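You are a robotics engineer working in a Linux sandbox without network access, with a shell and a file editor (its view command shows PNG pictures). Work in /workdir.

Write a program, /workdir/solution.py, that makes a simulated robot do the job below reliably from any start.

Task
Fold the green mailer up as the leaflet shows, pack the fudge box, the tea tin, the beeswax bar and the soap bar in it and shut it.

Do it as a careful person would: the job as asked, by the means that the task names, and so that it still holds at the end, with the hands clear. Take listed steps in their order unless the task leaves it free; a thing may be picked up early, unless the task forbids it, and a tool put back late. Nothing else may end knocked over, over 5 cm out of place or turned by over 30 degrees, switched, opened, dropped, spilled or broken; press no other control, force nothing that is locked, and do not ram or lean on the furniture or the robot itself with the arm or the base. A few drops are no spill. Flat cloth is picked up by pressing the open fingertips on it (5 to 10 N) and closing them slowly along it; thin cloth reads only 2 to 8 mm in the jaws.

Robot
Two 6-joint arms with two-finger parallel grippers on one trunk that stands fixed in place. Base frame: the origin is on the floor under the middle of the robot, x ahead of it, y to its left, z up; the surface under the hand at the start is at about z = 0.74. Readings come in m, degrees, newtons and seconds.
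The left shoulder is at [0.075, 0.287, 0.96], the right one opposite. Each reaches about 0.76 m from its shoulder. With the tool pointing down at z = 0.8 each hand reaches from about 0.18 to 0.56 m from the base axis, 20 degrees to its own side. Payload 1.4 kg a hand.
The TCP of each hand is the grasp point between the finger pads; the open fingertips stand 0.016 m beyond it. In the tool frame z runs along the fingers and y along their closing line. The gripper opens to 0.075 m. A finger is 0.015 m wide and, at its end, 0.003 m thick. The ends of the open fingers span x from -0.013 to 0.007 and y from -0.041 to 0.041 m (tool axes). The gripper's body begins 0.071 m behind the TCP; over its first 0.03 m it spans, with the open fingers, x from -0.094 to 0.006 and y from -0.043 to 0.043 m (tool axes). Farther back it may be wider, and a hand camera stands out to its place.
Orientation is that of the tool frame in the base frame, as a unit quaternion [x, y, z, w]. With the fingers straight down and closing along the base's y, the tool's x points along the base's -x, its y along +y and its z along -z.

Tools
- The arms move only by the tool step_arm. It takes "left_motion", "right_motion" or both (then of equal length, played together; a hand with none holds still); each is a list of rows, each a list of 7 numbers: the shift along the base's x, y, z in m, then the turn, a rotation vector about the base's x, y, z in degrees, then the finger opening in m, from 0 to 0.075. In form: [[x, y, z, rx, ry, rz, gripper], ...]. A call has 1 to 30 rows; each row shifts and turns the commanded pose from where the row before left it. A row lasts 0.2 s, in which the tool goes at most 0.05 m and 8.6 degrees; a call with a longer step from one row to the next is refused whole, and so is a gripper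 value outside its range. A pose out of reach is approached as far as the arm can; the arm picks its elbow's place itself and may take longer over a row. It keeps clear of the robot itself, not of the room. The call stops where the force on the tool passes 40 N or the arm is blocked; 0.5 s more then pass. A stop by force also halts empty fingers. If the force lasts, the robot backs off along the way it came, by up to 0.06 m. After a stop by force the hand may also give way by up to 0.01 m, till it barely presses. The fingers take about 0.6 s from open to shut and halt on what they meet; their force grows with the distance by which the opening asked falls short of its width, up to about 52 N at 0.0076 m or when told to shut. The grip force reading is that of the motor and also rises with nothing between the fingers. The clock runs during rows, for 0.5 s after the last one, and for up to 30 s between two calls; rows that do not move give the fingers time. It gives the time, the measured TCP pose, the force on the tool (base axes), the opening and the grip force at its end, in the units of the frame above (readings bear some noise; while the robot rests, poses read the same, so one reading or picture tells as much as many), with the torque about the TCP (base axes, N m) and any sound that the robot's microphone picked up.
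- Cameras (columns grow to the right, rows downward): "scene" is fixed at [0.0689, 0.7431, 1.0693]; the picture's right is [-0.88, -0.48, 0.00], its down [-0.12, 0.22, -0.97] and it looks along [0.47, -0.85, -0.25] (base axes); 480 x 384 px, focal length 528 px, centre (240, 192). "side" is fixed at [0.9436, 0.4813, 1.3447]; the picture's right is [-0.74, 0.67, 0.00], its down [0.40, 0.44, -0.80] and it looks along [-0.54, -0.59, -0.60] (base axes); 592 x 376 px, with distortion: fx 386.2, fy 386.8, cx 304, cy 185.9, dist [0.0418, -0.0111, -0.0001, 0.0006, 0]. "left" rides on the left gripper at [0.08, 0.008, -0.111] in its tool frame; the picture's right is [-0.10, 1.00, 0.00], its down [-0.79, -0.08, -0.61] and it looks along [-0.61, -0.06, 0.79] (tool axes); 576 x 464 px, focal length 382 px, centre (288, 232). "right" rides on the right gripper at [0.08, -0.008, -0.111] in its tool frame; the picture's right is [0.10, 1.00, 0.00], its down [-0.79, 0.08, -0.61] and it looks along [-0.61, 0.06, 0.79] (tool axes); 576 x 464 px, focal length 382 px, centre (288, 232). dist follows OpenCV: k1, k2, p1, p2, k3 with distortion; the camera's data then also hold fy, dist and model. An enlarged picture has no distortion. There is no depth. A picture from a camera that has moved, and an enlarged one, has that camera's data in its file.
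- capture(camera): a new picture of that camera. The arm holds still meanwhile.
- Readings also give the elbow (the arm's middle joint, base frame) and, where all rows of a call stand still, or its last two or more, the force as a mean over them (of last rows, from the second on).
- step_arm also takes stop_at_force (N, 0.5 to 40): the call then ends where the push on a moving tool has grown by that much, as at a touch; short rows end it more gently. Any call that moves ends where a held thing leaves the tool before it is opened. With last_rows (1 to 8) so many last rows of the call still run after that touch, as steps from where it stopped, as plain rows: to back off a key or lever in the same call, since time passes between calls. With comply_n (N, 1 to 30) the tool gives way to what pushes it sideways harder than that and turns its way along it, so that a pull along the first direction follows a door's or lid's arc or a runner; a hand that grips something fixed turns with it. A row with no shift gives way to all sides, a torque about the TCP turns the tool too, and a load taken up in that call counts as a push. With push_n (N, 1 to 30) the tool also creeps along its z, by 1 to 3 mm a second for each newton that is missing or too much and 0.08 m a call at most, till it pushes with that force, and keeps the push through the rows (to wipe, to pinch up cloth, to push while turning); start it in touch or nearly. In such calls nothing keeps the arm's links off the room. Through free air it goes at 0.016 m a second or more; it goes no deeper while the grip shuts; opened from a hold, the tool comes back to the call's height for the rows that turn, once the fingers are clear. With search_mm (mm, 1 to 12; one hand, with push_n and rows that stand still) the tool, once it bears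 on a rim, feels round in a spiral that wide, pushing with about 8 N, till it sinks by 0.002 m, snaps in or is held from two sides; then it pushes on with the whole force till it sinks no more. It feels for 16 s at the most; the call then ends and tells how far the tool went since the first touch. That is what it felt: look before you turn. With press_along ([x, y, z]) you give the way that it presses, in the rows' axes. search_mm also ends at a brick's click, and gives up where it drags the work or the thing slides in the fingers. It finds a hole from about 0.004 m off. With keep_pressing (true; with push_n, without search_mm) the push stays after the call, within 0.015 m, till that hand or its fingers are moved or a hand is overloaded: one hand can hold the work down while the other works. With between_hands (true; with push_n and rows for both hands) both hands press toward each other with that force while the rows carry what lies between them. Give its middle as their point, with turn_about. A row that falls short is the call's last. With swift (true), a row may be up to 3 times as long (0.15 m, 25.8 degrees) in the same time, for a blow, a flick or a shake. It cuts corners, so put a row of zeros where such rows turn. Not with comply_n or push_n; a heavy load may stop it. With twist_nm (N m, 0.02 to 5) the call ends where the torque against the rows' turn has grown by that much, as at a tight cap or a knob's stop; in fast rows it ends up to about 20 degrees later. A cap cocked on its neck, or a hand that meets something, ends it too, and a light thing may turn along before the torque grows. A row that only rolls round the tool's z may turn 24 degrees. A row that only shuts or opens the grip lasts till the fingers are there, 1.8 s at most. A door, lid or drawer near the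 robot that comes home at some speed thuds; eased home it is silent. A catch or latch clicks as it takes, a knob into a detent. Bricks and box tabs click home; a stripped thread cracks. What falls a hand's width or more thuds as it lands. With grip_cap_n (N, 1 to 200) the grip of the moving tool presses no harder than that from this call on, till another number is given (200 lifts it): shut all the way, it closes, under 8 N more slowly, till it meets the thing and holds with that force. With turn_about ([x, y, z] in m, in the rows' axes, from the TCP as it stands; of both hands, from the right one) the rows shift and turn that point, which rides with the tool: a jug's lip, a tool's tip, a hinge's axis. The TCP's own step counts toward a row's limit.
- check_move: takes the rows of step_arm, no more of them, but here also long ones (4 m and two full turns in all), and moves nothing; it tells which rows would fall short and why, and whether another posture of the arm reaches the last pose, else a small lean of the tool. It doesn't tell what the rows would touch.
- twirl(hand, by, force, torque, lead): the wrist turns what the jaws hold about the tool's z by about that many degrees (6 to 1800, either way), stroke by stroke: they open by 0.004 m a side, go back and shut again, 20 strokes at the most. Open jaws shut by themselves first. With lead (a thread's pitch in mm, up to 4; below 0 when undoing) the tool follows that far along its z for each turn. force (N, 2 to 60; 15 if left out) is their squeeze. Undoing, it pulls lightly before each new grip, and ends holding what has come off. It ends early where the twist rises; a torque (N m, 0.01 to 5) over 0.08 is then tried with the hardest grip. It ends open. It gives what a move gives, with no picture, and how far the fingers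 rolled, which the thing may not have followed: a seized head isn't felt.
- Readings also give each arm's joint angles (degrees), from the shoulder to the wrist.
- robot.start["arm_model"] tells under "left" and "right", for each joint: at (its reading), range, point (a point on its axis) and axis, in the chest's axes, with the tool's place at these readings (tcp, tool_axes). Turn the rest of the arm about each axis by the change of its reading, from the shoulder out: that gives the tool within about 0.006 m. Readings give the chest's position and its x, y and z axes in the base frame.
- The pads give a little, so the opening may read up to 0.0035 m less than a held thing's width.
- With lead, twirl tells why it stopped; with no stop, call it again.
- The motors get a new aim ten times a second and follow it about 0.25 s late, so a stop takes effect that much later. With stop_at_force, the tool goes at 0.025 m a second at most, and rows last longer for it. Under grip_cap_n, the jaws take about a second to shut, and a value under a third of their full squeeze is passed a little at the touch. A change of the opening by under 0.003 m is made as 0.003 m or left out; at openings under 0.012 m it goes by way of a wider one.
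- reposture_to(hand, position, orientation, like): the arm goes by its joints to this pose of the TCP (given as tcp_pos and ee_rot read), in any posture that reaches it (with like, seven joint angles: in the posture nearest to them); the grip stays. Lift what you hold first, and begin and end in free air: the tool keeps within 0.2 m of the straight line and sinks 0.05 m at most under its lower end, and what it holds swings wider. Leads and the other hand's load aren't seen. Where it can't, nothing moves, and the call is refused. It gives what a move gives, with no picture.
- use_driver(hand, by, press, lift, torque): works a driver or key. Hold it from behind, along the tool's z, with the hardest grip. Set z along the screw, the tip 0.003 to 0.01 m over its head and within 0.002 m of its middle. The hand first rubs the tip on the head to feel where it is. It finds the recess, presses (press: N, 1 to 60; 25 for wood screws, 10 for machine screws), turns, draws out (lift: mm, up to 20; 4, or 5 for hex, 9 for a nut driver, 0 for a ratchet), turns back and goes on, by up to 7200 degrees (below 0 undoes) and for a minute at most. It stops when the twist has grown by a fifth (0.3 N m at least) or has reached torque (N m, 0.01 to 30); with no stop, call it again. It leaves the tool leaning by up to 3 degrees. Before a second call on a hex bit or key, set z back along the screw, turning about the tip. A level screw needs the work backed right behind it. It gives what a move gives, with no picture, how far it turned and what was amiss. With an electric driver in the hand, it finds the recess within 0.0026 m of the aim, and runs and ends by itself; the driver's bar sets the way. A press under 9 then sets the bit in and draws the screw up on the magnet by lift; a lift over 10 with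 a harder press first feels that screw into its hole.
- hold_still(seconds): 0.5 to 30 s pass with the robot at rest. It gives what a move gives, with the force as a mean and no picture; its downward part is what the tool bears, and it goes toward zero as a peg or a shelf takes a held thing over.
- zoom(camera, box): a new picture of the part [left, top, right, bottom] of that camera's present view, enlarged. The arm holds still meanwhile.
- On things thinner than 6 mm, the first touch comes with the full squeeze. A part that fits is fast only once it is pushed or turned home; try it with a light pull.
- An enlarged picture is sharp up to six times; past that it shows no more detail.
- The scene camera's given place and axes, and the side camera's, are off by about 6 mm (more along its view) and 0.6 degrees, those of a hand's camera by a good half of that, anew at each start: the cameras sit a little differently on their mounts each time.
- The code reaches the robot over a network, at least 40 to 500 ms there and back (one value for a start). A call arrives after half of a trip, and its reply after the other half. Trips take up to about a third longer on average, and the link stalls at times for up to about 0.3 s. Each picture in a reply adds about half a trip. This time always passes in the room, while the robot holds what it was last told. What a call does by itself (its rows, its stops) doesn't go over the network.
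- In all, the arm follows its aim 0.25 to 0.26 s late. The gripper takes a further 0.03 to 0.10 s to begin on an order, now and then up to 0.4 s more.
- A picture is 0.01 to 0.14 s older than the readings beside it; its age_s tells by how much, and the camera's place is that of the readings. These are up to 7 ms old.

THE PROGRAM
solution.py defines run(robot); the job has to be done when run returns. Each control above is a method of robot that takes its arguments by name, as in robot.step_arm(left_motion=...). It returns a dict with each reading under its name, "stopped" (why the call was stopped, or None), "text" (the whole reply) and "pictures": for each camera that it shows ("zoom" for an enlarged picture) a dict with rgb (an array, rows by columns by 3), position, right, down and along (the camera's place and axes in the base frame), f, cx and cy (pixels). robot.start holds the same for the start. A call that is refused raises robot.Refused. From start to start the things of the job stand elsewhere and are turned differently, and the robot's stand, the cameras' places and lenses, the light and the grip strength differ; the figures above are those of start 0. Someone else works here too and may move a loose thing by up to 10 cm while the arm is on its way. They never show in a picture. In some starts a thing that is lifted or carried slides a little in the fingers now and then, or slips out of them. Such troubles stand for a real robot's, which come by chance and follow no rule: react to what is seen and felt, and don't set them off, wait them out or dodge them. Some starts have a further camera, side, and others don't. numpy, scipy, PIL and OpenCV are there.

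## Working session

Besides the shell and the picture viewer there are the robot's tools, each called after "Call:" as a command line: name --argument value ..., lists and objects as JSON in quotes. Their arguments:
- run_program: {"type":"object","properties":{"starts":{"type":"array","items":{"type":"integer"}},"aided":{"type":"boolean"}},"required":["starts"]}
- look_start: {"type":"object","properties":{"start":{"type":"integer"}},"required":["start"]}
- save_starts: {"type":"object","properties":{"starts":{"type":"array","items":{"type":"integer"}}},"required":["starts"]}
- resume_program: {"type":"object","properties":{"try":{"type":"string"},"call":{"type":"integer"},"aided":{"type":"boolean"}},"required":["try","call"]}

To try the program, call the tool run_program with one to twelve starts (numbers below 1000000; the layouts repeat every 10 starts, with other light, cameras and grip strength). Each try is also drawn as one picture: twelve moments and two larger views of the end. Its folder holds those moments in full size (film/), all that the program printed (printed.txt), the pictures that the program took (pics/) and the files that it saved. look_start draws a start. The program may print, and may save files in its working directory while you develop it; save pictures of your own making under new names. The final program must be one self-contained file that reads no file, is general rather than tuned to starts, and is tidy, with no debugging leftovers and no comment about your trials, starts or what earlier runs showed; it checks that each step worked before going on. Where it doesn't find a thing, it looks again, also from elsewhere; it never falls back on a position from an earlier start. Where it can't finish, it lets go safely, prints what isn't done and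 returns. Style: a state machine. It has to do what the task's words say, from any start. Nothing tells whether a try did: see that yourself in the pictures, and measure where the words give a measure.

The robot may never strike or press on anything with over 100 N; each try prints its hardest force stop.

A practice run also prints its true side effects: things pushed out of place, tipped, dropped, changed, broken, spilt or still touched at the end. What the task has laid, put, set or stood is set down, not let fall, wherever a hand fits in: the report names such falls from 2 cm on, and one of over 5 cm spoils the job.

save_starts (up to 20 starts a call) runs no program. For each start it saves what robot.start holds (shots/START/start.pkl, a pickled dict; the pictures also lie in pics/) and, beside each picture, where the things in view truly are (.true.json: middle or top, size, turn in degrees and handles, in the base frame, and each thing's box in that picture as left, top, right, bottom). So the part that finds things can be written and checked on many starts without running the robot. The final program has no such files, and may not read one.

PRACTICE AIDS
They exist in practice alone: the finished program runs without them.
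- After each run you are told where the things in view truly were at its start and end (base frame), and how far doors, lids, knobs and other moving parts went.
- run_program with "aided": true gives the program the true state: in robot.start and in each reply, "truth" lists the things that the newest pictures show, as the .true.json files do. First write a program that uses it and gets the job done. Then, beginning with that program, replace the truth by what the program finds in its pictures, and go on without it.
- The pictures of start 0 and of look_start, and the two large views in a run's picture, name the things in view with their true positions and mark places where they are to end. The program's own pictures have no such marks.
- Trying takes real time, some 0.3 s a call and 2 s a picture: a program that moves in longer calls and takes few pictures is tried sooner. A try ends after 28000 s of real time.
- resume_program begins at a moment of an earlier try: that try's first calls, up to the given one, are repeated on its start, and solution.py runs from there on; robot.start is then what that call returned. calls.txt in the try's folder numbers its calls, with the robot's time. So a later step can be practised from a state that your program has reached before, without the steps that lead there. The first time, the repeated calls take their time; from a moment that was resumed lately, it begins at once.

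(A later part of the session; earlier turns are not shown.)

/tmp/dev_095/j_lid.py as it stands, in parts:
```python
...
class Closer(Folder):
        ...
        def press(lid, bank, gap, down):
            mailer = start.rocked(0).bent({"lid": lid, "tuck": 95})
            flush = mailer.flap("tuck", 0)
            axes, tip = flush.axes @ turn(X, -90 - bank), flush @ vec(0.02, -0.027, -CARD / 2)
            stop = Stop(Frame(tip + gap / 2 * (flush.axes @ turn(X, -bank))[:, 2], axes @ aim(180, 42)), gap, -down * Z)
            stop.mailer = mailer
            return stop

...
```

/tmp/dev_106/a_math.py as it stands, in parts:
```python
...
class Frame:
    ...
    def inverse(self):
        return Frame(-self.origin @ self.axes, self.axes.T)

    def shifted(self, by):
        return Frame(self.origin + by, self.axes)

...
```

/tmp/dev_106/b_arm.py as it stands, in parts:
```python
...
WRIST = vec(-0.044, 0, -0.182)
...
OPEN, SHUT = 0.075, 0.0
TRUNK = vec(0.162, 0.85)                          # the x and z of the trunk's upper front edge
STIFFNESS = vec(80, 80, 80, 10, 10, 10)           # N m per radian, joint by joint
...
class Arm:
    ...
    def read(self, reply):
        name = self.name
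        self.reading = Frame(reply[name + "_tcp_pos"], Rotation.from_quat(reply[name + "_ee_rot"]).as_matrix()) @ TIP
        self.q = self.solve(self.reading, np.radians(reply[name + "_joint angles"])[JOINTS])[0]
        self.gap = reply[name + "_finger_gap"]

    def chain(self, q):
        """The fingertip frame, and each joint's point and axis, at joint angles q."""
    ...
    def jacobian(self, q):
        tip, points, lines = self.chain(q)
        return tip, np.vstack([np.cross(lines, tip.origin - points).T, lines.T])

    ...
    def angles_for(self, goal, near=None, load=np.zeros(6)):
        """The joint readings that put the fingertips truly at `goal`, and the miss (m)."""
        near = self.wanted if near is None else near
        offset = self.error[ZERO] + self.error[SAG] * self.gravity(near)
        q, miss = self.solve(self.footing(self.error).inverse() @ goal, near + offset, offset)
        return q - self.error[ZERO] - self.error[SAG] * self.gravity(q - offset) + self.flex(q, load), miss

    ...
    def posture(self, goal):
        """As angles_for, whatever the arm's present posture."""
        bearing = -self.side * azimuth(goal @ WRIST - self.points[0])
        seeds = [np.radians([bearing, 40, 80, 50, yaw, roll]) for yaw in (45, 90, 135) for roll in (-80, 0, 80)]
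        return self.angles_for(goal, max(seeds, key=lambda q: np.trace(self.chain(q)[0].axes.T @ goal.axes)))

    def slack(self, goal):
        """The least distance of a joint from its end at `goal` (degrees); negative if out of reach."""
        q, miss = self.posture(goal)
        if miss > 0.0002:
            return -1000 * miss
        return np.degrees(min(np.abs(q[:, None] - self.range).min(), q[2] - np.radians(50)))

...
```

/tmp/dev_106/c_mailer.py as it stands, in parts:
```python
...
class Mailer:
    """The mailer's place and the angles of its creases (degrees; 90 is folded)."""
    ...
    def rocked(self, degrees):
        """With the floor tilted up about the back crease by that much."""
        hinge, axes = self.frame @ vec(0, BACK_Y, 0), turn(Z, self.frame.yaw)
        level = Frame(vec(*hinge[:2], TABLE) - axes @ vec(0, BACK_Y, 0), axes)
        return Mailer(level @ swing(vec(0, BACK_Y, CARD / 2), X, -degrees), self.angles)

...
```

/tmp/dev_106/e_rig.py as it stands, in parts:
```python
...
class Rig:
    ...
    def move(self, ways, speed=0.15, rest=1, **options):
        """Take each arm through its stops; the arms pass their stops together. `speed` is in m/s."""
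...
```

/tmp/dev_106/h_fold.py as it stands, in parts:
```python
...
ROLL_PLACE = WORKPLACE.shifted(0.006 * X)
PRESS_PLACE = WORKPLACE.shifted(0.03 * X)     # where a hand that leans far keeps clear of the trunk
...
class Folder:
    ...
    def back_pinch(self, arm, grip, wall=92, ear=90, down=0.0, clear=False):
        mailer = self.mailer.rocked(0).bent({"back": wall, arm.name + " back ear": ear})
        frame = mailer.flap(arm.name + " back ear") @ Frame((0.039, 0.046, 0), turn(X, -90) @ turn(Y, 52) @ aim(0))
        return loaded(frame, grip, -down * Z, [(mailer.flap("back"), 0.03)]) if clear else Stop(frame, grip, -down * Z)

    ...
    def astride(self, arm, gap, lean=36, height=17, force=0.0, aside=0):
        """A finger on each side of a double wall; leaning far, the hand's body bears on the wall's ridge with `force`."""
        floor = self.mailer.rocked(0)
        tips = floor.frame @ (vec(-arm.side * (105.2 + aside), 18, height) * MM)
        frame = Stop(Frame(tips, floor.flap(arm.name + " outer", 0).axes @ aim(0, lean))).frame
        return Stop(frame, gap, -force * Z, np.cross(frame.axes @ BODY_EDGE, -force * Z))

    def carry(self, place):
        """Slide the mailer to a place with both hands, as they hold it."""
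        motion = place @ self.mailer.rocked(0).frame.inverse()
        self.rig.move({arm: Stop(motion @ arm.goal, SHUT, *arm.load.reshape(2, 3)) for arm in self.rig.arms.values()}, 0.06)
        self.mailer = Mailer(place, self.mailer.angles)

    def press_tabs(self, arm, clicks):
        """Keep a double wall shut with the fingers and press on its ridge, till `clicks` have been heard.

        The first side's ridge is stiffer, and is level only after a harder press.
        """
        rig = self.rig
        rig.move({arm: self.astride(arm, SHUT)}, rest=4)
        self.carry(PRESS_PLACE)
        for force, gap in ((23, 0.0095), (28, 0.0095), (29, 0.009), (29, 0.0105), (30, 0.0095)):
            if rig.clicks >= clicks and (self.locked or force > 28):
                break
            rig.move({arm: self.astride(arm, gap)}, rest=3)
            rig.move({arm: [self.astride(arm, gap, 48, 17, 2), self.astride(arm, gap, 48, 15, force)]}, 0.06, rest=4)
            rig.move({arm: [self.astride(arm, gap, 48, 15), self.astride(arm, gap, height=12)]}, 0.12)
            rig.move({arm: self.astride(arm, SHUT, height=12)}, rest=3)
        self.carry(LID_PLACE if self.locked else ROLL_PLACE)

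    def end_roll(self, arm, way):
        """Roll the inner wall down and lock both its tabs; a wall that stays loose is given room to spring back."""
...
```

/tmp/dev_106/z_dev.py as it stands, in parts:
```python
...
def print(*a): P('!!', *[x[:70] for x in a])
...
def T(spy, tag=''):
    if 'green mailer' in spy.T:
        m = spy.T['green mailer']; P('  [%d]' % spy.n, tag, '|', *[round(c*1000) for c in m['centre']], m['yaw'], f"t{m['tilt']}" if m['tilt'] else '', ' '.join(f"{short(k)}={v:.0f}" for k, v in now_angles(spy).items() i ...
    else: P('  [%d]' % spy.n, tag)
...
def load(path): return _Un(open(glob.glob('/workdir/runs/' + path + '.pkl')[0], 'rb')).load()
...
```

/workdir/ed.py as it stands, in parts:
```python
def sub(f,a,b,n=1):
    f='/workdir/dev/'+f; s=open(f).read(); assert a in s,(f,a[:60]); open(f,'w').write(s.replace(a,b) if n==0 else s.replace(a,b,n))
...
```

```bash
cd /workdir; cat dev/zz_off.py; sed -n 30,62p dev/zz_check.py | cut -c1-220; cat > /tmp/d3.py <<'E'
exec(open('/workdir/dev/zz_off.py').read())
import glob,re
for r in ['103_start64','103_start66','105_start86','103_start65','103_start69','104_start70','104_start72','104_start77','104_start78','105_start81','105_start83','105_start89']:
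    n=re.findall(r'== roll_sides @(\d+)',open(f'/workdir/runs/{r}/log.txt').read())[0]
    job=load(f'{r}/c_{n}')[0]; f=job.folder; f.mailer=Mailer(PRESS_PLACE,f.mailer.angles); out=[]
    for arm in job.rig.arms.values():
        st=f.astride(arm,.0095,48,15,23); q,miss=arm.posture(st.frame); q,miss=arm.angles_for(st.frame,q,st.load)
        cmd=q+arm.jacobian(q)[1].T@st.load/STIFFNESS; fr,pts,_=arm.chain(cmd); cam=fr@arm.mount.origin; w=fr@WRIST
        lim=np.degrees(np.abs(cmd[:,None]-arm.range).min(1))
        out.append(f"{arm.name[0]} lim {lim.min():.0f}@{lim.argmin()} cam {np.round(cam*1000).astype(int)} wr {np.round(w*1000).astype(int)} kn {np.round(pts[3]*1000).astype(int)} dev {np.linalg.norm(fr.origin-arm.chain(q)[0].origin)*1000:.0f}")
    print(r,*out)
E
timeout 100 python3 /tmp/d3.py 2>&1 | tail -14
```

```text
import os; exec(open('/workdir/dev/lib.py').read()); os.chdir('/tmp'); exec(open('/workdir/dev/z_dev.py').read()); P=print=_print
def show_good(path):
    v,fr,reach,spin,free,name=load(path); g=[g for g in list_goods() if g.name==name][0]; f,c=g.locate(v,fr,reach,spin)
    im=v.rgb.copy(); im[v.hidden>0]=im[v.hidden>0]*.7+50
    for F,col in ((fr,(0,255,255)),(f,(255,0,255))): cv2.polylines(im,[np.int32(v.project(g.corners(F))[[1,3,7,5]]*16)],True,col,1,16,4)
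    return im[...,::-1]
def mosaic(vs,cell=.0025):
    g=np.ascontiguousarray(table_grid(cell)[::-1].transpose(1,0,2)[::-1]); acc=0; w=1e-6
    for v in vs:
        c,seen=v.sample(v.rgb.astype(np.float32),g); k=(seen/np.linalg.norm(g-v.frame.origin,axis=-1)**8)[...,None]; acc=acc+c*k; w=w+k
    mos=np.uint8(acc/w)[...,::-1].copy(); b=cv2.resize(np.uint8(_bare(vs))[::-1].T[::-1].copy(),mos.shape[1::-1],interpolation=0)
    cv2.drawContours(mos,cv2.findContours(b,cv2.RETR_LIST,1)[0],-1,(255,0,255),1); return mos
    z=-tip.axes[:,2]; x=lines[4]; fr=[F,W,Frame(wc,np.c_[x,np.cross(z,x),z]),tip]
    out=np.array([fr[k]@c[:6].reshape(2,3) for k,c in zip(_link,_caps)]); out[-2]+=tip.axes[:,1]*gap/2; out[-1]-=tip.axes[:,1]*gap/2
    return out
def segdist(p1,q1,p2,q2):
    d1,d2,r=q1-p1,q2-p2,p1-p2; a=(d1*d1).sum(-1)+1e-12; e=(d2*d2).sum(-1)+1e-12; f=(d2*r).sum(-1); c=(d1*r).sum(-1); b=(d1*d2).sum(-1)
    s=np.clip((b*f-c*e)/(a*e-b*b+1e-15),0,1); t=np.clip((b*s+f)/e,0,1); s=np.clip((b*t-c)/a,0,1)
    return np.linalg.norm(p1+d1*s[...,None]-p2-d2*t[...,None],axis=-1)
def cq(arm,stop):
    q=joints(arm,stop); return q+arm.jacobian(q)[1].T@stop.load/STIFFNESS
def apart(arm,stop,other):
    """(guard distance on commanded poses, true distance) in mm"""
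    oa=L if arm is R else R; out=[]
    for f in (cq,joints):
        a,b=caps(arm,f(arm,stop),stop.grip or 0),caps(oa,f(oa,other),other.grip or 0); d=segdist(a[:,None,0],a[:,None,1],b[None,:,0],b[None,:,1])-_caps[:,6,None]-_caps[:,6]
        if f is cq: d[NH:,NH:]=9
        i,j=np.unravel_index(d.argmin(),d.shape); out.append((round(d.min()*1000),_capn[i]+'/'+_capn[j]))
    return min(out)
def cloud(stop,gap=None,skip=0.0):
    gap=stop.grip if stop.grip is not None else gap or 0; f=fing(round(gap,3)); f=f[f[:,2]<=-skip]
    return {k:stop.frame@v for k,v in ({'finger':f}|_parts).items()}
def check(arm,stop,m,other=None,skip=0.0,lim=15,tag='',quiet=False,ignore=()):
    c=cloud(stop,skip=skip); near=[]; cp=caps(arm,joints(arm,stop))[:NH]
    axis=np.concatenate([np.linspace(a,b,6) for a,b in cp])
    allp=np.vstack([*c.values(),axis]); names=np.r_[np.repeat(list(c),[len(v) for v in c.values()]),np.repeat(_capn[:NH],6)]; rad=np.r_[np.zeros(len(allp)-6*NH),np.repeat(_caps[:NH,6],6)]
    for k,F in enumerate(m.panels()):
        if PATTERN.names[k] in ignore: continue
        loc=F.inverse()@allp; lo,hi=PATTERN.outlines[k].min(0),PATTERN.outlines[k].max(0)
        sel=np.nonzero((np.abs(loc[:,2])<rad+lim*MM+.003)&(loc[:,:2]>lo-lim*MM-rad[:,None]).all(1)&(loc[:,:2]<hi+lim*MM+rad[:,None]).all(1))[0]
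        if len(sel):
            d=(_trees[k].query(loc[sel])[0]-rad[sel])*1000-1.5
            if d.min()<lim: near.append((round(d.min()),PATTERN.names[k],str(names[sel[d.argmin()]])))
    body=(np.hypot(np.maximum(allp[:,0]-.162,0),np.maximum(allp[:,2]-.85,0))-rad).min()*1000
    cc=caps(arm,cq(arm,stop),stop.grip or 0); ax=np.concatenate([np.linspace(a,b,6) for a,b in cc]); body=min(body,(np.hypot(np.maximum(ax[:,0]-.162,0),np.maximum(ax[:,2]-.85,0))-np.repeat(_caps[:,6],6)).min()*1000)
103_start64 l lim 36@2 cam [205 151 758] wr [279 120 868] kn [257 138 937] dev 116 r lim 37@2 cam [ 216 -151  754] wr [ 292 -127  863] kn [ 269 -143  932] dev 106
103_start66 l lim 33@2 cam [198 150 761] wr [267 119 873] kn [244 139 941] dev 123 r lim 39@2 cam [ 224 -160  755] wr [ 300 -125  861] kn [ 278 -141  930] dev 105
105_start86 l lim 33@2 cam [201 155 761] wr [271 123 872] kn [246 143 940] dev 125 r lim 41@2 cam [ 225 -156  753] wr [ 302 -121  860] kn [ 280 -137  929] dev 105
103_start65 l lim 38@2 cam [213 155 757] wr [292 122 863] kn [271 139 932] dev 106 r lim 37@2 cam [ 215 -166  757] wr [ 295 -137  863] kn [ 272 -152  932] dev 102
103_start69 l lim 35@2 cam [208 160 758] wr [288 137 865] kn [266 153 934] dev 106 r lim 38@2 cam [ 213 -162  758] wr [ 292 -123  863] kn [ 271 -140  932] dev 103
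104_start70 l lim 38@2 cam [213 151 756] wr [295 127 862] kn [273 143 932] dev 108 r lim 36@2 cam [ 211 -153  754] wr [ 288 -130  864] kn [ 265 -146  933] dev 109
104_start72 l lim 37@2 cam [211 150 755] wr [287 125 864] kn [265 142 933] dev 112 r lim 37@2 cam [ 216 -159  754] wr [ 295 -132  861] kn [ 273 -148  930] dev 108
104_start77 l lim 39@2 cam [215 157 758] wr [291 117 863] kn [270 134 932] dev 103 r lim 37@2 cam [ 218 -174  758] wr [ 293 -132  863] kn [ 270 -148  932] dev 101
104_start78 l lim 41@2 cam [217 143 755] wr [295 113 861] kn [274 129 931] dev 106 r lim 34@2 cam [ 212 -164  756] wr [ 288 -139  865] kn [ 264 -156  934] dev 110
105_start81 l lim 35@2 cam [206 151 757] wr [283 126 866] kn [260 144 935] dev 114 r lim 38@2 cam [ 219 -161  754] wr [ 297 -131  860] kn [ 275 -146  929] dev 101
105_start83 l lim 41@2 cam [225 161 756] wr [308 128 859] kn [287 142 929] dev 93 r lim 40@2 cam [ 217 -157  756] wr [ 297 -121  862] kn [ 276 -136  931] dev 96
105_start89 l lim 37@2 cam [210 158 757] wr [291 132 864] kn [269 148 933] dev 107 r lim 38@2 cam [ 217 -164  758] wr [ 294 -128  864] kn [ 272 -144  933] dev 104
```

```bash
cd /workdir; python3 - <<'E'
from ed import *
sub('h_fold.py','''    def press_tabs(self, arm, clicks):''','''    def press_place(self, arm):
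        """Where the hand's camera keeps clear of the trunk, even in the pose that is commanded for a hard press."""
        spot = self.astride(arm, SHUT, 48, 15, 23)
        frame = PRESS_PLACE @ self.mailer.rocked(0).frame.inverse() @ spot.frame
        q = arm.angles_for(frame, arm.posture(frame)[0], spot.load)[0]
        camera = arm.chain(q + arm.jacobian(q)[1].T @ spot.load / STIFFNESS)[0] @ arm.mount.origin
        return PRESS_PLACE.shifted(np.clip(TRUNK[0] + 0.052 - camera[0], 0, 0.018) * X)

    def press_tabs(self, arm, clicks):''')
sub('h_fold.py','self.carry(PRESS_PLACE)','self.carry(self.press_place(arm))')
sub('h_fold.py','''            rig.move({arm: [self.astride(arm, gap, 48, 17, 2), self.astride(arm, gap, 48, 15, force)]}, 0.06, rest=4)
''','''            try:
                rig.move({arm: [self.astride(arm, gap, 48, 17, 2), self.astride(arm, gap, 48, 15, force)]}, 0.06, rest=4)
            except Trouble:    # a press that was cut short is repeated, before the wall can spring back
                if rig.clicks >= clicks:
                    raise
''')
E
cat > /tmp/d4.py <<'E'
exec(open('/workdir/dev/zz_off.py').read())
import glob,re
for r in ['103_start64','103_start66','105_start86','104_start70','104_start78','105_start83']:
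    n=re.findall(r'== roll_sides @(\d+)',open(f'/workdir/runs/{r}/log.txt').read())[0]
    job=load(f'{r}/c_{n}')[0]; f=job.folder; A=f.mailer.angles; out=[]
    for arm in job.rig.arms.values():
        f.mailer=Mailer(ROLL_PLACE,A); pl=f.press_place(arm); f.mailer=Mailer(pl,A)
        cams=[]
        for F in (23,28):
            st=f.astride(arm,.0095,48,15,F); q,miss=arm.posture(st.frame); q,miss=arm.angles_for(st.frame,q,st.load)
            cams.append(round((arm.chain(q+arm.jacobian(q)[1].T@st.load/STIFFNESS)[0]@arm.mount.origin)[0]*1000))
        out.append(f'{arm.name[0]} +{(pl.origin-PRESS_PLACE.origin)[0]*1000:.0f} cam {cams}')
    for d in (0,.01,.018):
        f.mailer=Mailer(PRESS_PLACE.shifted(d*X),A); L=job.rig.left
        out.append(f'sl {L.slack(f.back_pinch(L,SHUT,88,down=5,clear=True).frame):.1f}/{job.rig.right.slack(f.astride(job.rig.right,SHUT).frame):.0f}')
    print(r,*out)
E
timeout 100 python3 /tmp/d4.py 2>&1 | tail -8
```

```text
103_start64 l +9 cam [213, 198] r +0 cam [216, 202] sl 51.9/52 sl 54.0/54 sl 55.7/56
103_start66 l +16 cam [211, 196] r +0 cam [224, 210] sl 49.1/54 sl 51.1/56 sl 52.8/58
105_start86 l +13 cam [212, 196] r +0 cam [225, 211] sl 49.1/55 sl 51.2/57 sl 52.9/59
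104_start70 l +1 cam [214, 200] r +3 cam [213, 199] sl 54.5/50 sl 56.7/53 sl 58.5/54
104_start78 l +0 cam [217, 204] r +2 cam [214, 199] sl 56.9/49 sl 59.1/51 sl 60.9/53
105_start83 l +0 cam [225, 214] r +0 cam [217, 205] sl 57.7/54 sl 60.0/56 sl 62.0/58
```

```bash
cd /workdir/dev; diff -r /tmp/dev_106 . | head -120; cat h_fold.py | head -220
```

```text
diff -r /tmp/dev_106/h_fold.py ./h_fold.py
436a437,444
>     def press_place(self, arm):
>         """Where the hand's camera keeps clear of the trunk, even in the pose that is commanded for a hard press."""
>         spot = self.astride(arm, SHUT, 48, 15, 23)
>         frame = PRESS_PLACE @ self.mailer.rocked(0).frame.inverse() @ spot.frame
>         q = arm.angles_for(frame, arm.posture(frame)[0], spot.load)[0]
>         camera = arm.chain(q + arm.jacobian(q)[1].T @ spot.load / STIFFNESS)[0] @ arm.mount.origin
>         return PRESS_PLACE.shifted(np.clip(TRUNK[0] + 0.052 - camera[0], 0, 0.018) * X)
> 
444c452
<         self.carry(PRESS_PLACE)
---
>         self.carry(self.press_place(arm))
449c457,461
<             rig.move({arm: [self.astride(arm, gap, 48, 17, 2), self.astride(arm, gap, 48, 15, force)]}, 0.06, rest=4)
---
>             try:
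>                 rig.move({arm: [self.astride(arm, gap, 48, 17, 2), self.astride(arm, gap, 48, 15, force)]}, 0.06, rest=4)
>             except Trouble:    # a press that was cut short is repeated, before the wall can spring back
>                 if rig.clicks >= clicks:
>                     raise


# ---------------------------------------------------------------- folding
# Poses are given in mm and degrees for the right hand, and are mirrored for the left one.

WORKPLACE = Frame((0.379, 0, TABLE), turn(Z, -90))
NEAR_PLACE = WORKPLACE.shifted(-0.019 * X)    # for the back ears, which are the hardest to reach
LID_PLACE = WORKPLACE.shifted(-0.007 * X)
ROLL_PLACE = WORKPLACE.shifted(0.006 * X)
PRESS_PLACE = WORKPLACE.shifted(0.03 * X)     # where a hand that leans far keeps clear of the trunk
LOOKOUTS = [(0.33, 0.27, 70), (0.36, 0.3, 55), (0.31, 0.24, 45)]    # x, y and heading


def posed(mailer, arm, x, y, z, heading, lean, bank):
    """A fingertip frame in the mailer's frame; heading 0 is toward the lid."""
    s = -arm.side
    return mailer.frame @ Frame(vec(s * x, y, z) * MM, aim(90 + s * heading, lean, s * bank))


def by_finger(frame, side, gap):
    """The frame that puts the finger on tool side `side` where `frame` is."""
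    return frame @ Frame((0, -side * gap / 2, 0))


def pinching(mailer, arm, angle, along, out, lean, grip, moment=0.0, down=0.0):
    """A pinch on the front wall, which stands at `angle`; it turns the wall with `moment` and presses its crease down."""
    flap = mailer.flap("front", angle)
    frame = flap @ Frame((-arm.side * along * MM, out * MM, 0), turn(X, -90) @ aim(90 - 90 * arm.side, lean))
    axis = np.cross(*flap.axes.T[1:])
    lever = flap.origin - frame.origin
    return Stop(frame, grip, -down * Z, moment * axis + np.cross(lever - axis * (lever @ axis), -down * Z))


def loaded(frame, grip, force, moments):
    """A stop that exerts `force`, and the least torque with which each of the flaps' creases gets its moment."""
    axes = np.array([np.cross(*flap.axes.T[1:]) for flap, _ in moments])
    missing = [moment - axis @ np.cross(frame.origin - flap.origin, force) for axis, (flap, moment) in zip(axes, moments)]
    return Stop(frame, grip, force, np.linalg.lstsq(axes, missing, rcond=None)[0])


# How an ear is pinched to overfold its wall: the place on it, the tool's slant, the ear's angle by the wall's.
EAR_GRIPS = {"front": ((37, 25), 39, ([52, 75, 95, 120, 145, 162], [30, 10, -2, -13, -26, -42])),
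             "back": ((38, 41), 31, ([25, 50, 70, 92, 120, 152], [66, 60, 30, -8, -14, -17]))}


# The hand's heading, lean and bank while it pushes an ear, by the ear's angle.
EAR_PUSHES = {"front": ([-8, 70, 145], [(-72, 0, 30), (-69, -21, 23), (-63, -32, 20)]),
              "back": ([25, 85, 145], [(-4, -12, 52), (-11, 22, 54), (-10, 41, 35)])}


# The way of the finger that rolls an inner wall: the roll, its reach along the wall, the hand's bank and its offset.
# Toward the end it slides down the wall, which makes the narrow top strip turn with it.
ROLL = [(85, 36, 30, 2), (100, 31, 22, 2), (112, 29, 16, 2), (125, 34, 12, 1), (138, 42, 8, 1), (152, 51, 5, 0), (162, 56, 3, 0)]
ROLL_AGAIN = [(105, 18, 25, 2), (122, 24, 14, 1), (138, 32, 8, 1), (152, 44, 5, 0), (162, 56, 3, 0)]


def slope(flap):
    return np.degrees(np.arctan2(flap.axes[2, 1], flap.axes[2, 2]))


def ear_pinch(mailer, arm, wall, grip, moment=0.0, down=0.0, bend=None):
    """A pinch on an ear that turns its wall with `moment` and presses the wall's crease down."""
    (up, out), slant, bends = EAR_GRIPS[wall]
    name, side = f"{arm.name} {wall} ear", mailer.flap(wall)
    angle = slope(side)
    bend = np.interp(angle, *bends) if bend is None else bend
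    ear = mailer.flap(name, bend)
    frame = ear @ Frame((up * MM, out * MM, 0), turn(X, -90) @ turn(Y, slant) @ aim(0))
    inward = -unit(mailer.flap(wall, 0).axes[:, 1] * (X + Y))
    push = min(down * np.interp(angle, [110, 135], [0.2, 0]), moment / (up * MM)) * inward - down * Z
    return loaded(frame, grip, push, [(side, moment), (ear, np.sign(bend) * resistance("ear", abs(bend)) * (down > 0))])


class Folder:
    """The hands' work on the mailer, and what is known of its state."""

    def __init__(self, rig):
        self.rig, self.mailer, self.vain_looks, self.locked = rig, None, 0, set()

    def observe(self, doubts=(), cameras=SIDE, rocking=False):
        """Bring the mailer's state up to date from new pictures; where they do not fit, search for it round about."""
        rig, doubts = self.rig, [name for name in doubts if name not in self.locked]
        views = [rig.look(rig.arms[name]) if name in SIDE else rig.watch(name, self.mailer.corners()) for name in cameras]
        frames = [view.frame for view in views]
        found = refit(views, self.mailer, doubts, rocking, self.locked)
        if found.share < 0.42:
            for view, frame in zip(views, frames):
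                view.frame = frame
            elsewhere = search_mailer(views + [rig.watch(name) for name in rig.fixed], self.mailer)
            found = best_of(found, refit(views, elsewhere, doubts, rocking, self.locked))
        self.confirm_sight(found.share > 0.2)
        self.mailer = found.mailer
        return views

    def lookout(self, arm):
        """Where a hand stands back to look; a little elsewhere after each look in vain."""
        x, y, heading = LOOKOUTS[self.vain_looks % len(LOOKOUTS)]
        return Stop(Frame((x, arm.side * y, HIGH), aim(-arm.side * heading, 14)), OPEN)

    def stand_back(self):
        self.rig.travel({arm: self.lookout(arm) for arm in self.rig.arms.values()}, rest=3)

    def confirm_sight(self, seen):
        self.vain_looks = 0 if seen else self.vain_looks + 1
        if not seen:
            raise Trouble("the mailer is not to be made out")

    def survey(self, doubts=(), cameras=SIDE, rocking=False):
        self.stand_back()
        return self.observe(doubts, cameras, rocking)

    def hold(self, arm, x, y, heading, lean, bank, force=20, over=0.07):
        """Press the mailer on the table with the shut fingertips."""
        frame = posed(self.mailer.rocked(0), arm, x, y, 3, heading, lean, bank) @ Frame((-0.006 * np.sign(lean), 0, 0))
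        spot = Stop(frame, SHUT)
        self.rig.travel({arm: raised(spot, over)})
        self.rig.move({arm: raised(spot, 0.01)}, 0.15)
        self.rig.settle(arm, within=0.003)
        self.rig.move({arm: Stop(frame, SHUT, -2 * Z)}, 0.03)
        self.rig.move({arm: Stop(frame, SHUT, -force * Z)}, 0.08)

    def let_go(self, arm, height=0.07):
        spot = Stop(arm.goal)
        self.rig.move({arm: [spot, raised(spot, 0.01), raised(spot, height)]}, 0.15, rest=0)

    def lift_front(self, under):
        """Swing the floor up by the front edge, which then stays in the air.

        With `under` the finger tries to get below the edge, as it can where that is raised or juts over the table.
        """
        rig, arm, mailer, start = self.rig, self.rig.right, self.mailer.rocked(0), max(self.mailer.tilt, 0)
        hinge, along, bias = mailer.frame @ vec(0.062, BACK_Y, 0), mailer.frame.axes[:, 0], np.zeros(3)

        def edge(angle, off=0.0, inward=0.0, lift=0.0, down=0.0):
            flap = mailer.rocked(angle).bent({"front": max(0.4 * min(angle, 15), mailer.angles["front"])}).flap("front")
            point = flap @ vec(0.062, WALL + off, -CARD / 2)
            radial = unit(point - hinge)
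            axes = mailer.flap("front", 0).axes @ turn(X, -14 if under else min(1.2 * angle, 14) - 3.5) @ aim(180)
            force = -inward * (radial + 0.3 * along) + lift * np.cross(radial, along) - down * Z
            return Stop(by_finger(Frame(point + bias + 0.007 * under * axes[:, 2], axes), -1, OPEN), OPEN, force)

        rig.move({arm: [raised(edge(start, 0.008), height) for height in (0.05, 0.014)]}, 0.15, rest=3)
        rig.settle(arm, within=0.002)
        if under:
            rig.move({arm: edge(start, 0.008)}, 0.04, rest=2)
            under = arm.tip.origin[2] < arm.goal.origin[2] + 0.003
        if under:
            rig.move({arm: [edge(start), edge(start, 0, 5)]}, 0.06)
        else:
            start = 0
            rig.move({arm: edge(0, 0.006, down=2)}, 0.03)
            bias = (arm.tip.origin - arm.goal.origin) * Z
            rig.move({arm: [edge(0, -0.002, down=1.5), edge(0, 0, 5, down=2),
                            edge(0, 0, 5, down=15), edge(0, 0, 8, down=15)]}, 0.06)
        inward = 6 if under else 8
        rig.move({arm: [edge(angle, 0, inward, 2.4 * min(1, angle / 14)) for angle in np.linspace(start, 41, 9)]}, 0.1)
        rig.move({arm: [edge(34, 0, inward, 1.2), edge(28, 0, inward, 1.2), edge(22, 0, 5), edge(21), edge(21, 0.012)]}, 0.08)
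        self.mailer = mailer.rocked(12).bent({"back": 12})

    def edge_height(self):
        return (self.mailer.flap("front") @ vec(0, WALL, 0))[2] - TABLE

    def beside_front(self, height):
        """The open hand, slanted for pinching the front wall, with its lower finger just beyond the edge."""
        mailer = self.mailer.rocked(0)
        axes = pinching(mailer, self.rig.right, 70, 65, 0, 33, OPEN).frame.axes
        return Stop(by_finger(Frame(mailer.frame @ vec(0.065, FRONT_Y - WALL - 0.011, height), axes), 1, OPEN), OPEN)

    def start_front(self):
        """Hold the back wall down, get the front edge off the table and fold the front wall as far as one hand can."""
        rig, place = self.rig, self.mailer.rocked(0).frame
        self.hold(rig.left, 50, 109, 90, 35, 0)
        for under in (True, True, False, True, None):
            rig.move({rig.right: self.beside_front(0.07)}, 0.2, rest=3)
            self.observe((), ("right", "scene"), rocking=True)
            if np.linalg.norm(self.mailer.rocked(0).frame.origin - place.origin) > 0.03:
                raise Trouble("the blank has moved")
            if self.edge_height() > 0.025:
                return self.fold_front()
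            if under is not None:
                self.lift_front(under)
        raise Trouble("the front edge does not come up")

    def fold_front(self, lift=67, most=130):
        """Pinch the front wall, crease the back wall by swinging the floor up, then overfold the front wall."""
        rig, arm = self.rig, self.rig.right
        mailer, first = self.mailer.rocked(0), np.interp(self.edge_height(), [0.025, 0.04], [39, 30])

        def pinch(angle, out, grip, moment=0.0, down=0.0):
            return pinching(mailer, arm, angle, 65, out, 33, grip, moment, down)

        def lifted(tilt, angle=42, most=0):
            state, moment = mailer.rocked(tilt), resistance("front", angle, 62)
            force = state.frame.axes @ vec(0, 3 * (not most), (resistance("back", tilt, most) - moment) / (2 * BACK_Y))
            return loaded(pinching(state, arm, angle, 65, held, 33, SHUT).frame, SHUT, force, [(state.flap("front"), moment)])

        rig.move({arm: [self.beside_front(0.04), self.beside_front(0.012)]}, 0.1)
        rig.settle(arm, within=0.002)
        rig.move({arm: [pinch(62, first, 0.06), pinch(62, first, 0.025)]}, 0.08)
        for out in np.arange(first, 15, -6):    # till the floor is felt on the table, which tells where the wall is held
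            rig.move({arm: pinch(62, out, SHUT, 0.35, 5)}, 0.06, rest=3)
            if arm.push[2] < -9:
                break
        rig.check_pinch(arm)
        held = np.clip((mailer.flap("front", 62).inverse() @ arm.tip.origin)[1] / MM, 16, 45)
        rig.move({arm: [lifted(20, 55), lifted(35, 48), lifted(50), lifted(lift)]}, 0.1, rest=2)
        rig.move({arm: [lifted(48, most=lift), lifted(springback(lift), most=lift)]}, 0.1)
        self.let_go(rig.left)
        rig.move({rig.left: self.lookout(rig.left)}, 0.25)
        rig.move({arm: lifted(10, 53, lift)}, 0.1, rest=0)
        rig.move({arm: [lifted(4, 58, lift), pinch(62, held, SHUT, 0.35, 5)]}, 0.04)
        rig.move({arm: [pinch(angle, held, SHUT, min(0.8, angle / 120), min(16, angle / 6))
                        for angle in np.linspace(70, most, 6)]}, 0.1, rest=2)
        rest = most - 46
        rig.move({arm: [pinch(rest + 25, held, SHUT, 0.45, 12), pinch(rest + 10, held, SHUT, 0.2, 7),
                        pinch(rest, held, SHUT, 0, 2)]}, 0.1)
        rig.move({arm: pinch(rest, held, 0.04)}, 0.1, rest=3)
        rig.move({arm: [pinch(rest, 90, 0.04), raised(pinch(rest, 90, 0.04), 0.06)]}, 0.15, rest=0)
        self.mailer = mailer.bent({"front": rest, "back": springback(lift) - 7})
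```

```bash
cd /workdir/dev; sed -n 395,480p h_fold.py
```

```text
    def begin_roll(self, arm):
        """Swing a raised side flap up against the ears; returns the rest of the way for rolling it."""
        rig, (outer, top, inner) = self.rig, (self.mailer.angles[f"{arm.name} {part}"] for part in ("outer", "top", "inner"))
        if top + inner < 85:
            roll = max(top + inner - 8, 0)
            rig.travel({arm: raised(self.rolling(arm, outer - 3, roll, 85, off=15), 0.03)})
            rig.move({arm: [self.rolling(arm, outer - 3, roll, reach, off=14) for reach in (80, 38)]}, 0.1, rest=2)
            rig.move({arm: [self.rolling(arm, max(angle, outer), roll + more * (1 - roll / 100), 38, 45, 3, force)
                            for angle, more, force in ((50, 10, 0.7), (70, 16, 1), (88, 22, 1.2),
                                                       (90, 42, 1.4), (90, 60, 1.7))]}, 0.08)
            return [pose for pose in ROLL if pose[0] > 65 + 0.4 * roll]
        spot = self.cupping(arm, outer, 55, OPEN, 6) if outer < 75 else self.astride(arm, 0.035)
        rig.travel({arm: raised(withdrawn(spot, 0.07), 0.02)})
        rig.move({arm: withdrawn(spot, 0.06)}, 0.1, rest=2)
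        rig.settle(arm, within=0.003)
        rig.move({arm: spot}, 0.08)
        if outer >= 75:
            return []
        rig.move({arm: [self.cupping(arm, (outer + 88) / 2, 48, OPEN, 0, 3), self.cupping(arm, 88, 35, 0.07, 0, 6)]}, 0.08)
        return ROLL_AGAIN

    def cupping(self, arm, outer, bank, gap, off, force=0.0):
        """One fingertip on a side flap's outer wall, the other above its curled inner wall."""
        flap, lying = (self.mailer.rocked(0).flap(arm.name + " outer", angle) for angle in (outer, 0))
        axes, tip = lying.axes @ turn(X, -bank), flap @ vec(0.016, 0.038, -CARD / 2 - (2 + off) * MM)
        frame, push = Frame(tip - gap / 2 * axes[:, 1], axes @ aim(0, 36)), force * flap.axes[:, 2]
        return Stop(frame, gap, push, np.cross(tip - frame.origin, push))

    def astride(self, arm, gap, lean=36, height=17, force=0.0, aside=0):
        """A finger on each side of a double wall; leaning far, the hand's body bears on the wall's ridge with `force`."""
        floor = self.mailer.rocked(0)
        tips = floor.frame @ (vec(-arm.side * (105.2 + aside), 18, height) * MM)
        frame = Stop(Frame(tips, floor.flap(arm.name + " outer", 0).axes @ aim(0, lean))).frame
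        return Stop(frame, gap, -force * Z, np.cross(frame.axes @ BODY_EDGE, -force * Z))

    def carry(self, place):
        """Slide the mailer to a place with both hands, as they hold it."""
        motion = place @ self.mailer.rocked(0).frame.inverse()
        self.rig.move({arm: Stop(motion @ arm.goal, SHUT, *arm.load.reshape(2, 3)) for arm in self.rig.arms.values()}, 0.06)
        self.mailer = Mailer(place, self.mailer.angles)

    def press_place(self, arm):
        """Where the hand's camera keeps clear of the trunk, even in the pose that is commanded for a hard press."""
        spot = self.astride(arm, SHUT, 48, 15, 23)
        frame = PRESS_PLACE @ self.mailer.rocked(0).frame.inverse() @ spot.frame
        q = arm.angles_for(frame, arm.posture(frame)[0], spot.load)[0]
        camera = arm.chain(q + arm.jacobian(q)[1].T @ spot.load / STIFFNESS)[0] @ arm.mount.origin
        return PRESS_PLACE.shifted(np.clip(TRUNK[0] + 0.052 - camera[0], 0, 0.018) * X)

    def press_tabs(self, arm, clicks):
        """Keep a double wall shut with the fingers and press on its ridge, till `clicks` have been heard.

        The first side's ridge is stiffer, and is level only after a harder press.
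        """
        rig = self.rig
        rig.move({arm: self.astride(arm, SHUT)}, rest=4)
        self.carry(self.press_place(arm))
        for force, gap in ((23, 0.0095), (28, 0.0095), (29, 0.009), (29, 0.0105), (30, 0.0095)):
            if rig.clicks >= clicks and (self.locked or force > 28):
                break
            rig.move({arm: self.astride(arm, gap)}, rest=3)
            try:
                rig.move({arm: [self.astride(arm, gap, 48, 17, 2), self.astride(arm, gap, 48, 15, force)]}, 0.06, rest=4)
            except Trouble:    # a press that was cut short is repeated, before the wall can spring back
                if rig.clicks >= clicks:
                    raise
            rig.move({arm: [self.astride(arm, gap, 48, 15), self.astride(arm, gap, height=12)]}, 0.12)
            rig.move({arm: self.astride(arm, SHUT, height=12)}, rest=3)
        self.carry(LID_PLACE if self.locked else ROLL_PLACE)

    def end_roll(self, arm, way):
        """Roll the inner wall down and lock both its tabs; a wall that stays loose is given room to spring back."""
        rig, clicks = self.rig, self.rig.clicks + 2
        try:
            if way:
                rig.move({arm: [self.rolling(arm, 90, *pose, 0.9 * pose[0] / pose[1], 2.5 * (pose[0] > 120))
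                                for pose in way]}, 0.08)
                if np.linalg.norm(arm.tip.origin - arm.goal.origin) > 0.03:
                    raise Trouble("the inner wall has not rolled in")
            self.press_tabs(arm, clicks)
        finally:
            free = self.astride(arm, OPEN, height=32, aside=16)
            if rig.clicks >= clicks:
                free = self.astride(arm, 0.03)
                self.locked |= {"front", "back"}
```

```bash
cd /workdir; python3 - <<'E'
from ed import *
sub('h_fold.py',"np.clip(TRUNK[0] + 0.052 - camera[0], 0, 0.018)","np.clip(TRUNK[0] + 0.056 - camera[0], 0, 0.021)")
E
cd dev; cat [a-y]_*.py > ../solution.py; python3 -m py_compile ../solution.py && cp ../solution.py /tmp/solution_108.py; diff /tmp/solution_106.py ../solution.py
```

```text
1585a1586,1593
>     def press_place(self, arm):
>         """Where the hand's camera keeps clear of the trunk, even in the pose that is commanded for a hard press."""
>         spot = self.astride(arm, SHUT, 48, 15, 23)
>         frame = PRESS_PLACE @ self.mailer.rocked(0).frame.inverse() @ spot.frame
>         q = arm.angles_for(frame, arm.posture(frame)[0], spot.load)[0]
>         camera = arm.chain(q + arm.jacobian(q)[1].T @ spot.load / STIFFNESS)[0] @ arm.mount.origin
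>         return PRESS_PLACE.shifted(np.clip(TRUNK[0] + 0.056 - camera[0], 0, 0.021) * X)
> 
1593c1601
<         self.carry(PRESS_PLACE)
---
>         self.carry(self.press_place(arm))
1598c1606,1610
<             rig.move({arm: [self.astride(arm, gap, 48, 17, 2), self.astride(arm, gap, 48, 15, force)]}, 0.06, rest=4)
---
>             try:
>                 rig.move({arm: [self.astride(arm, gap, 48, 17, 2), self.astride(arm, gap, 48, 15, force)]}, 0.06, rest=4)
>             except Trouble:    # a press that was cut short is repeated, before the wall can spring back
>                 if rig.clicks >= clicks:
>                     raise
```

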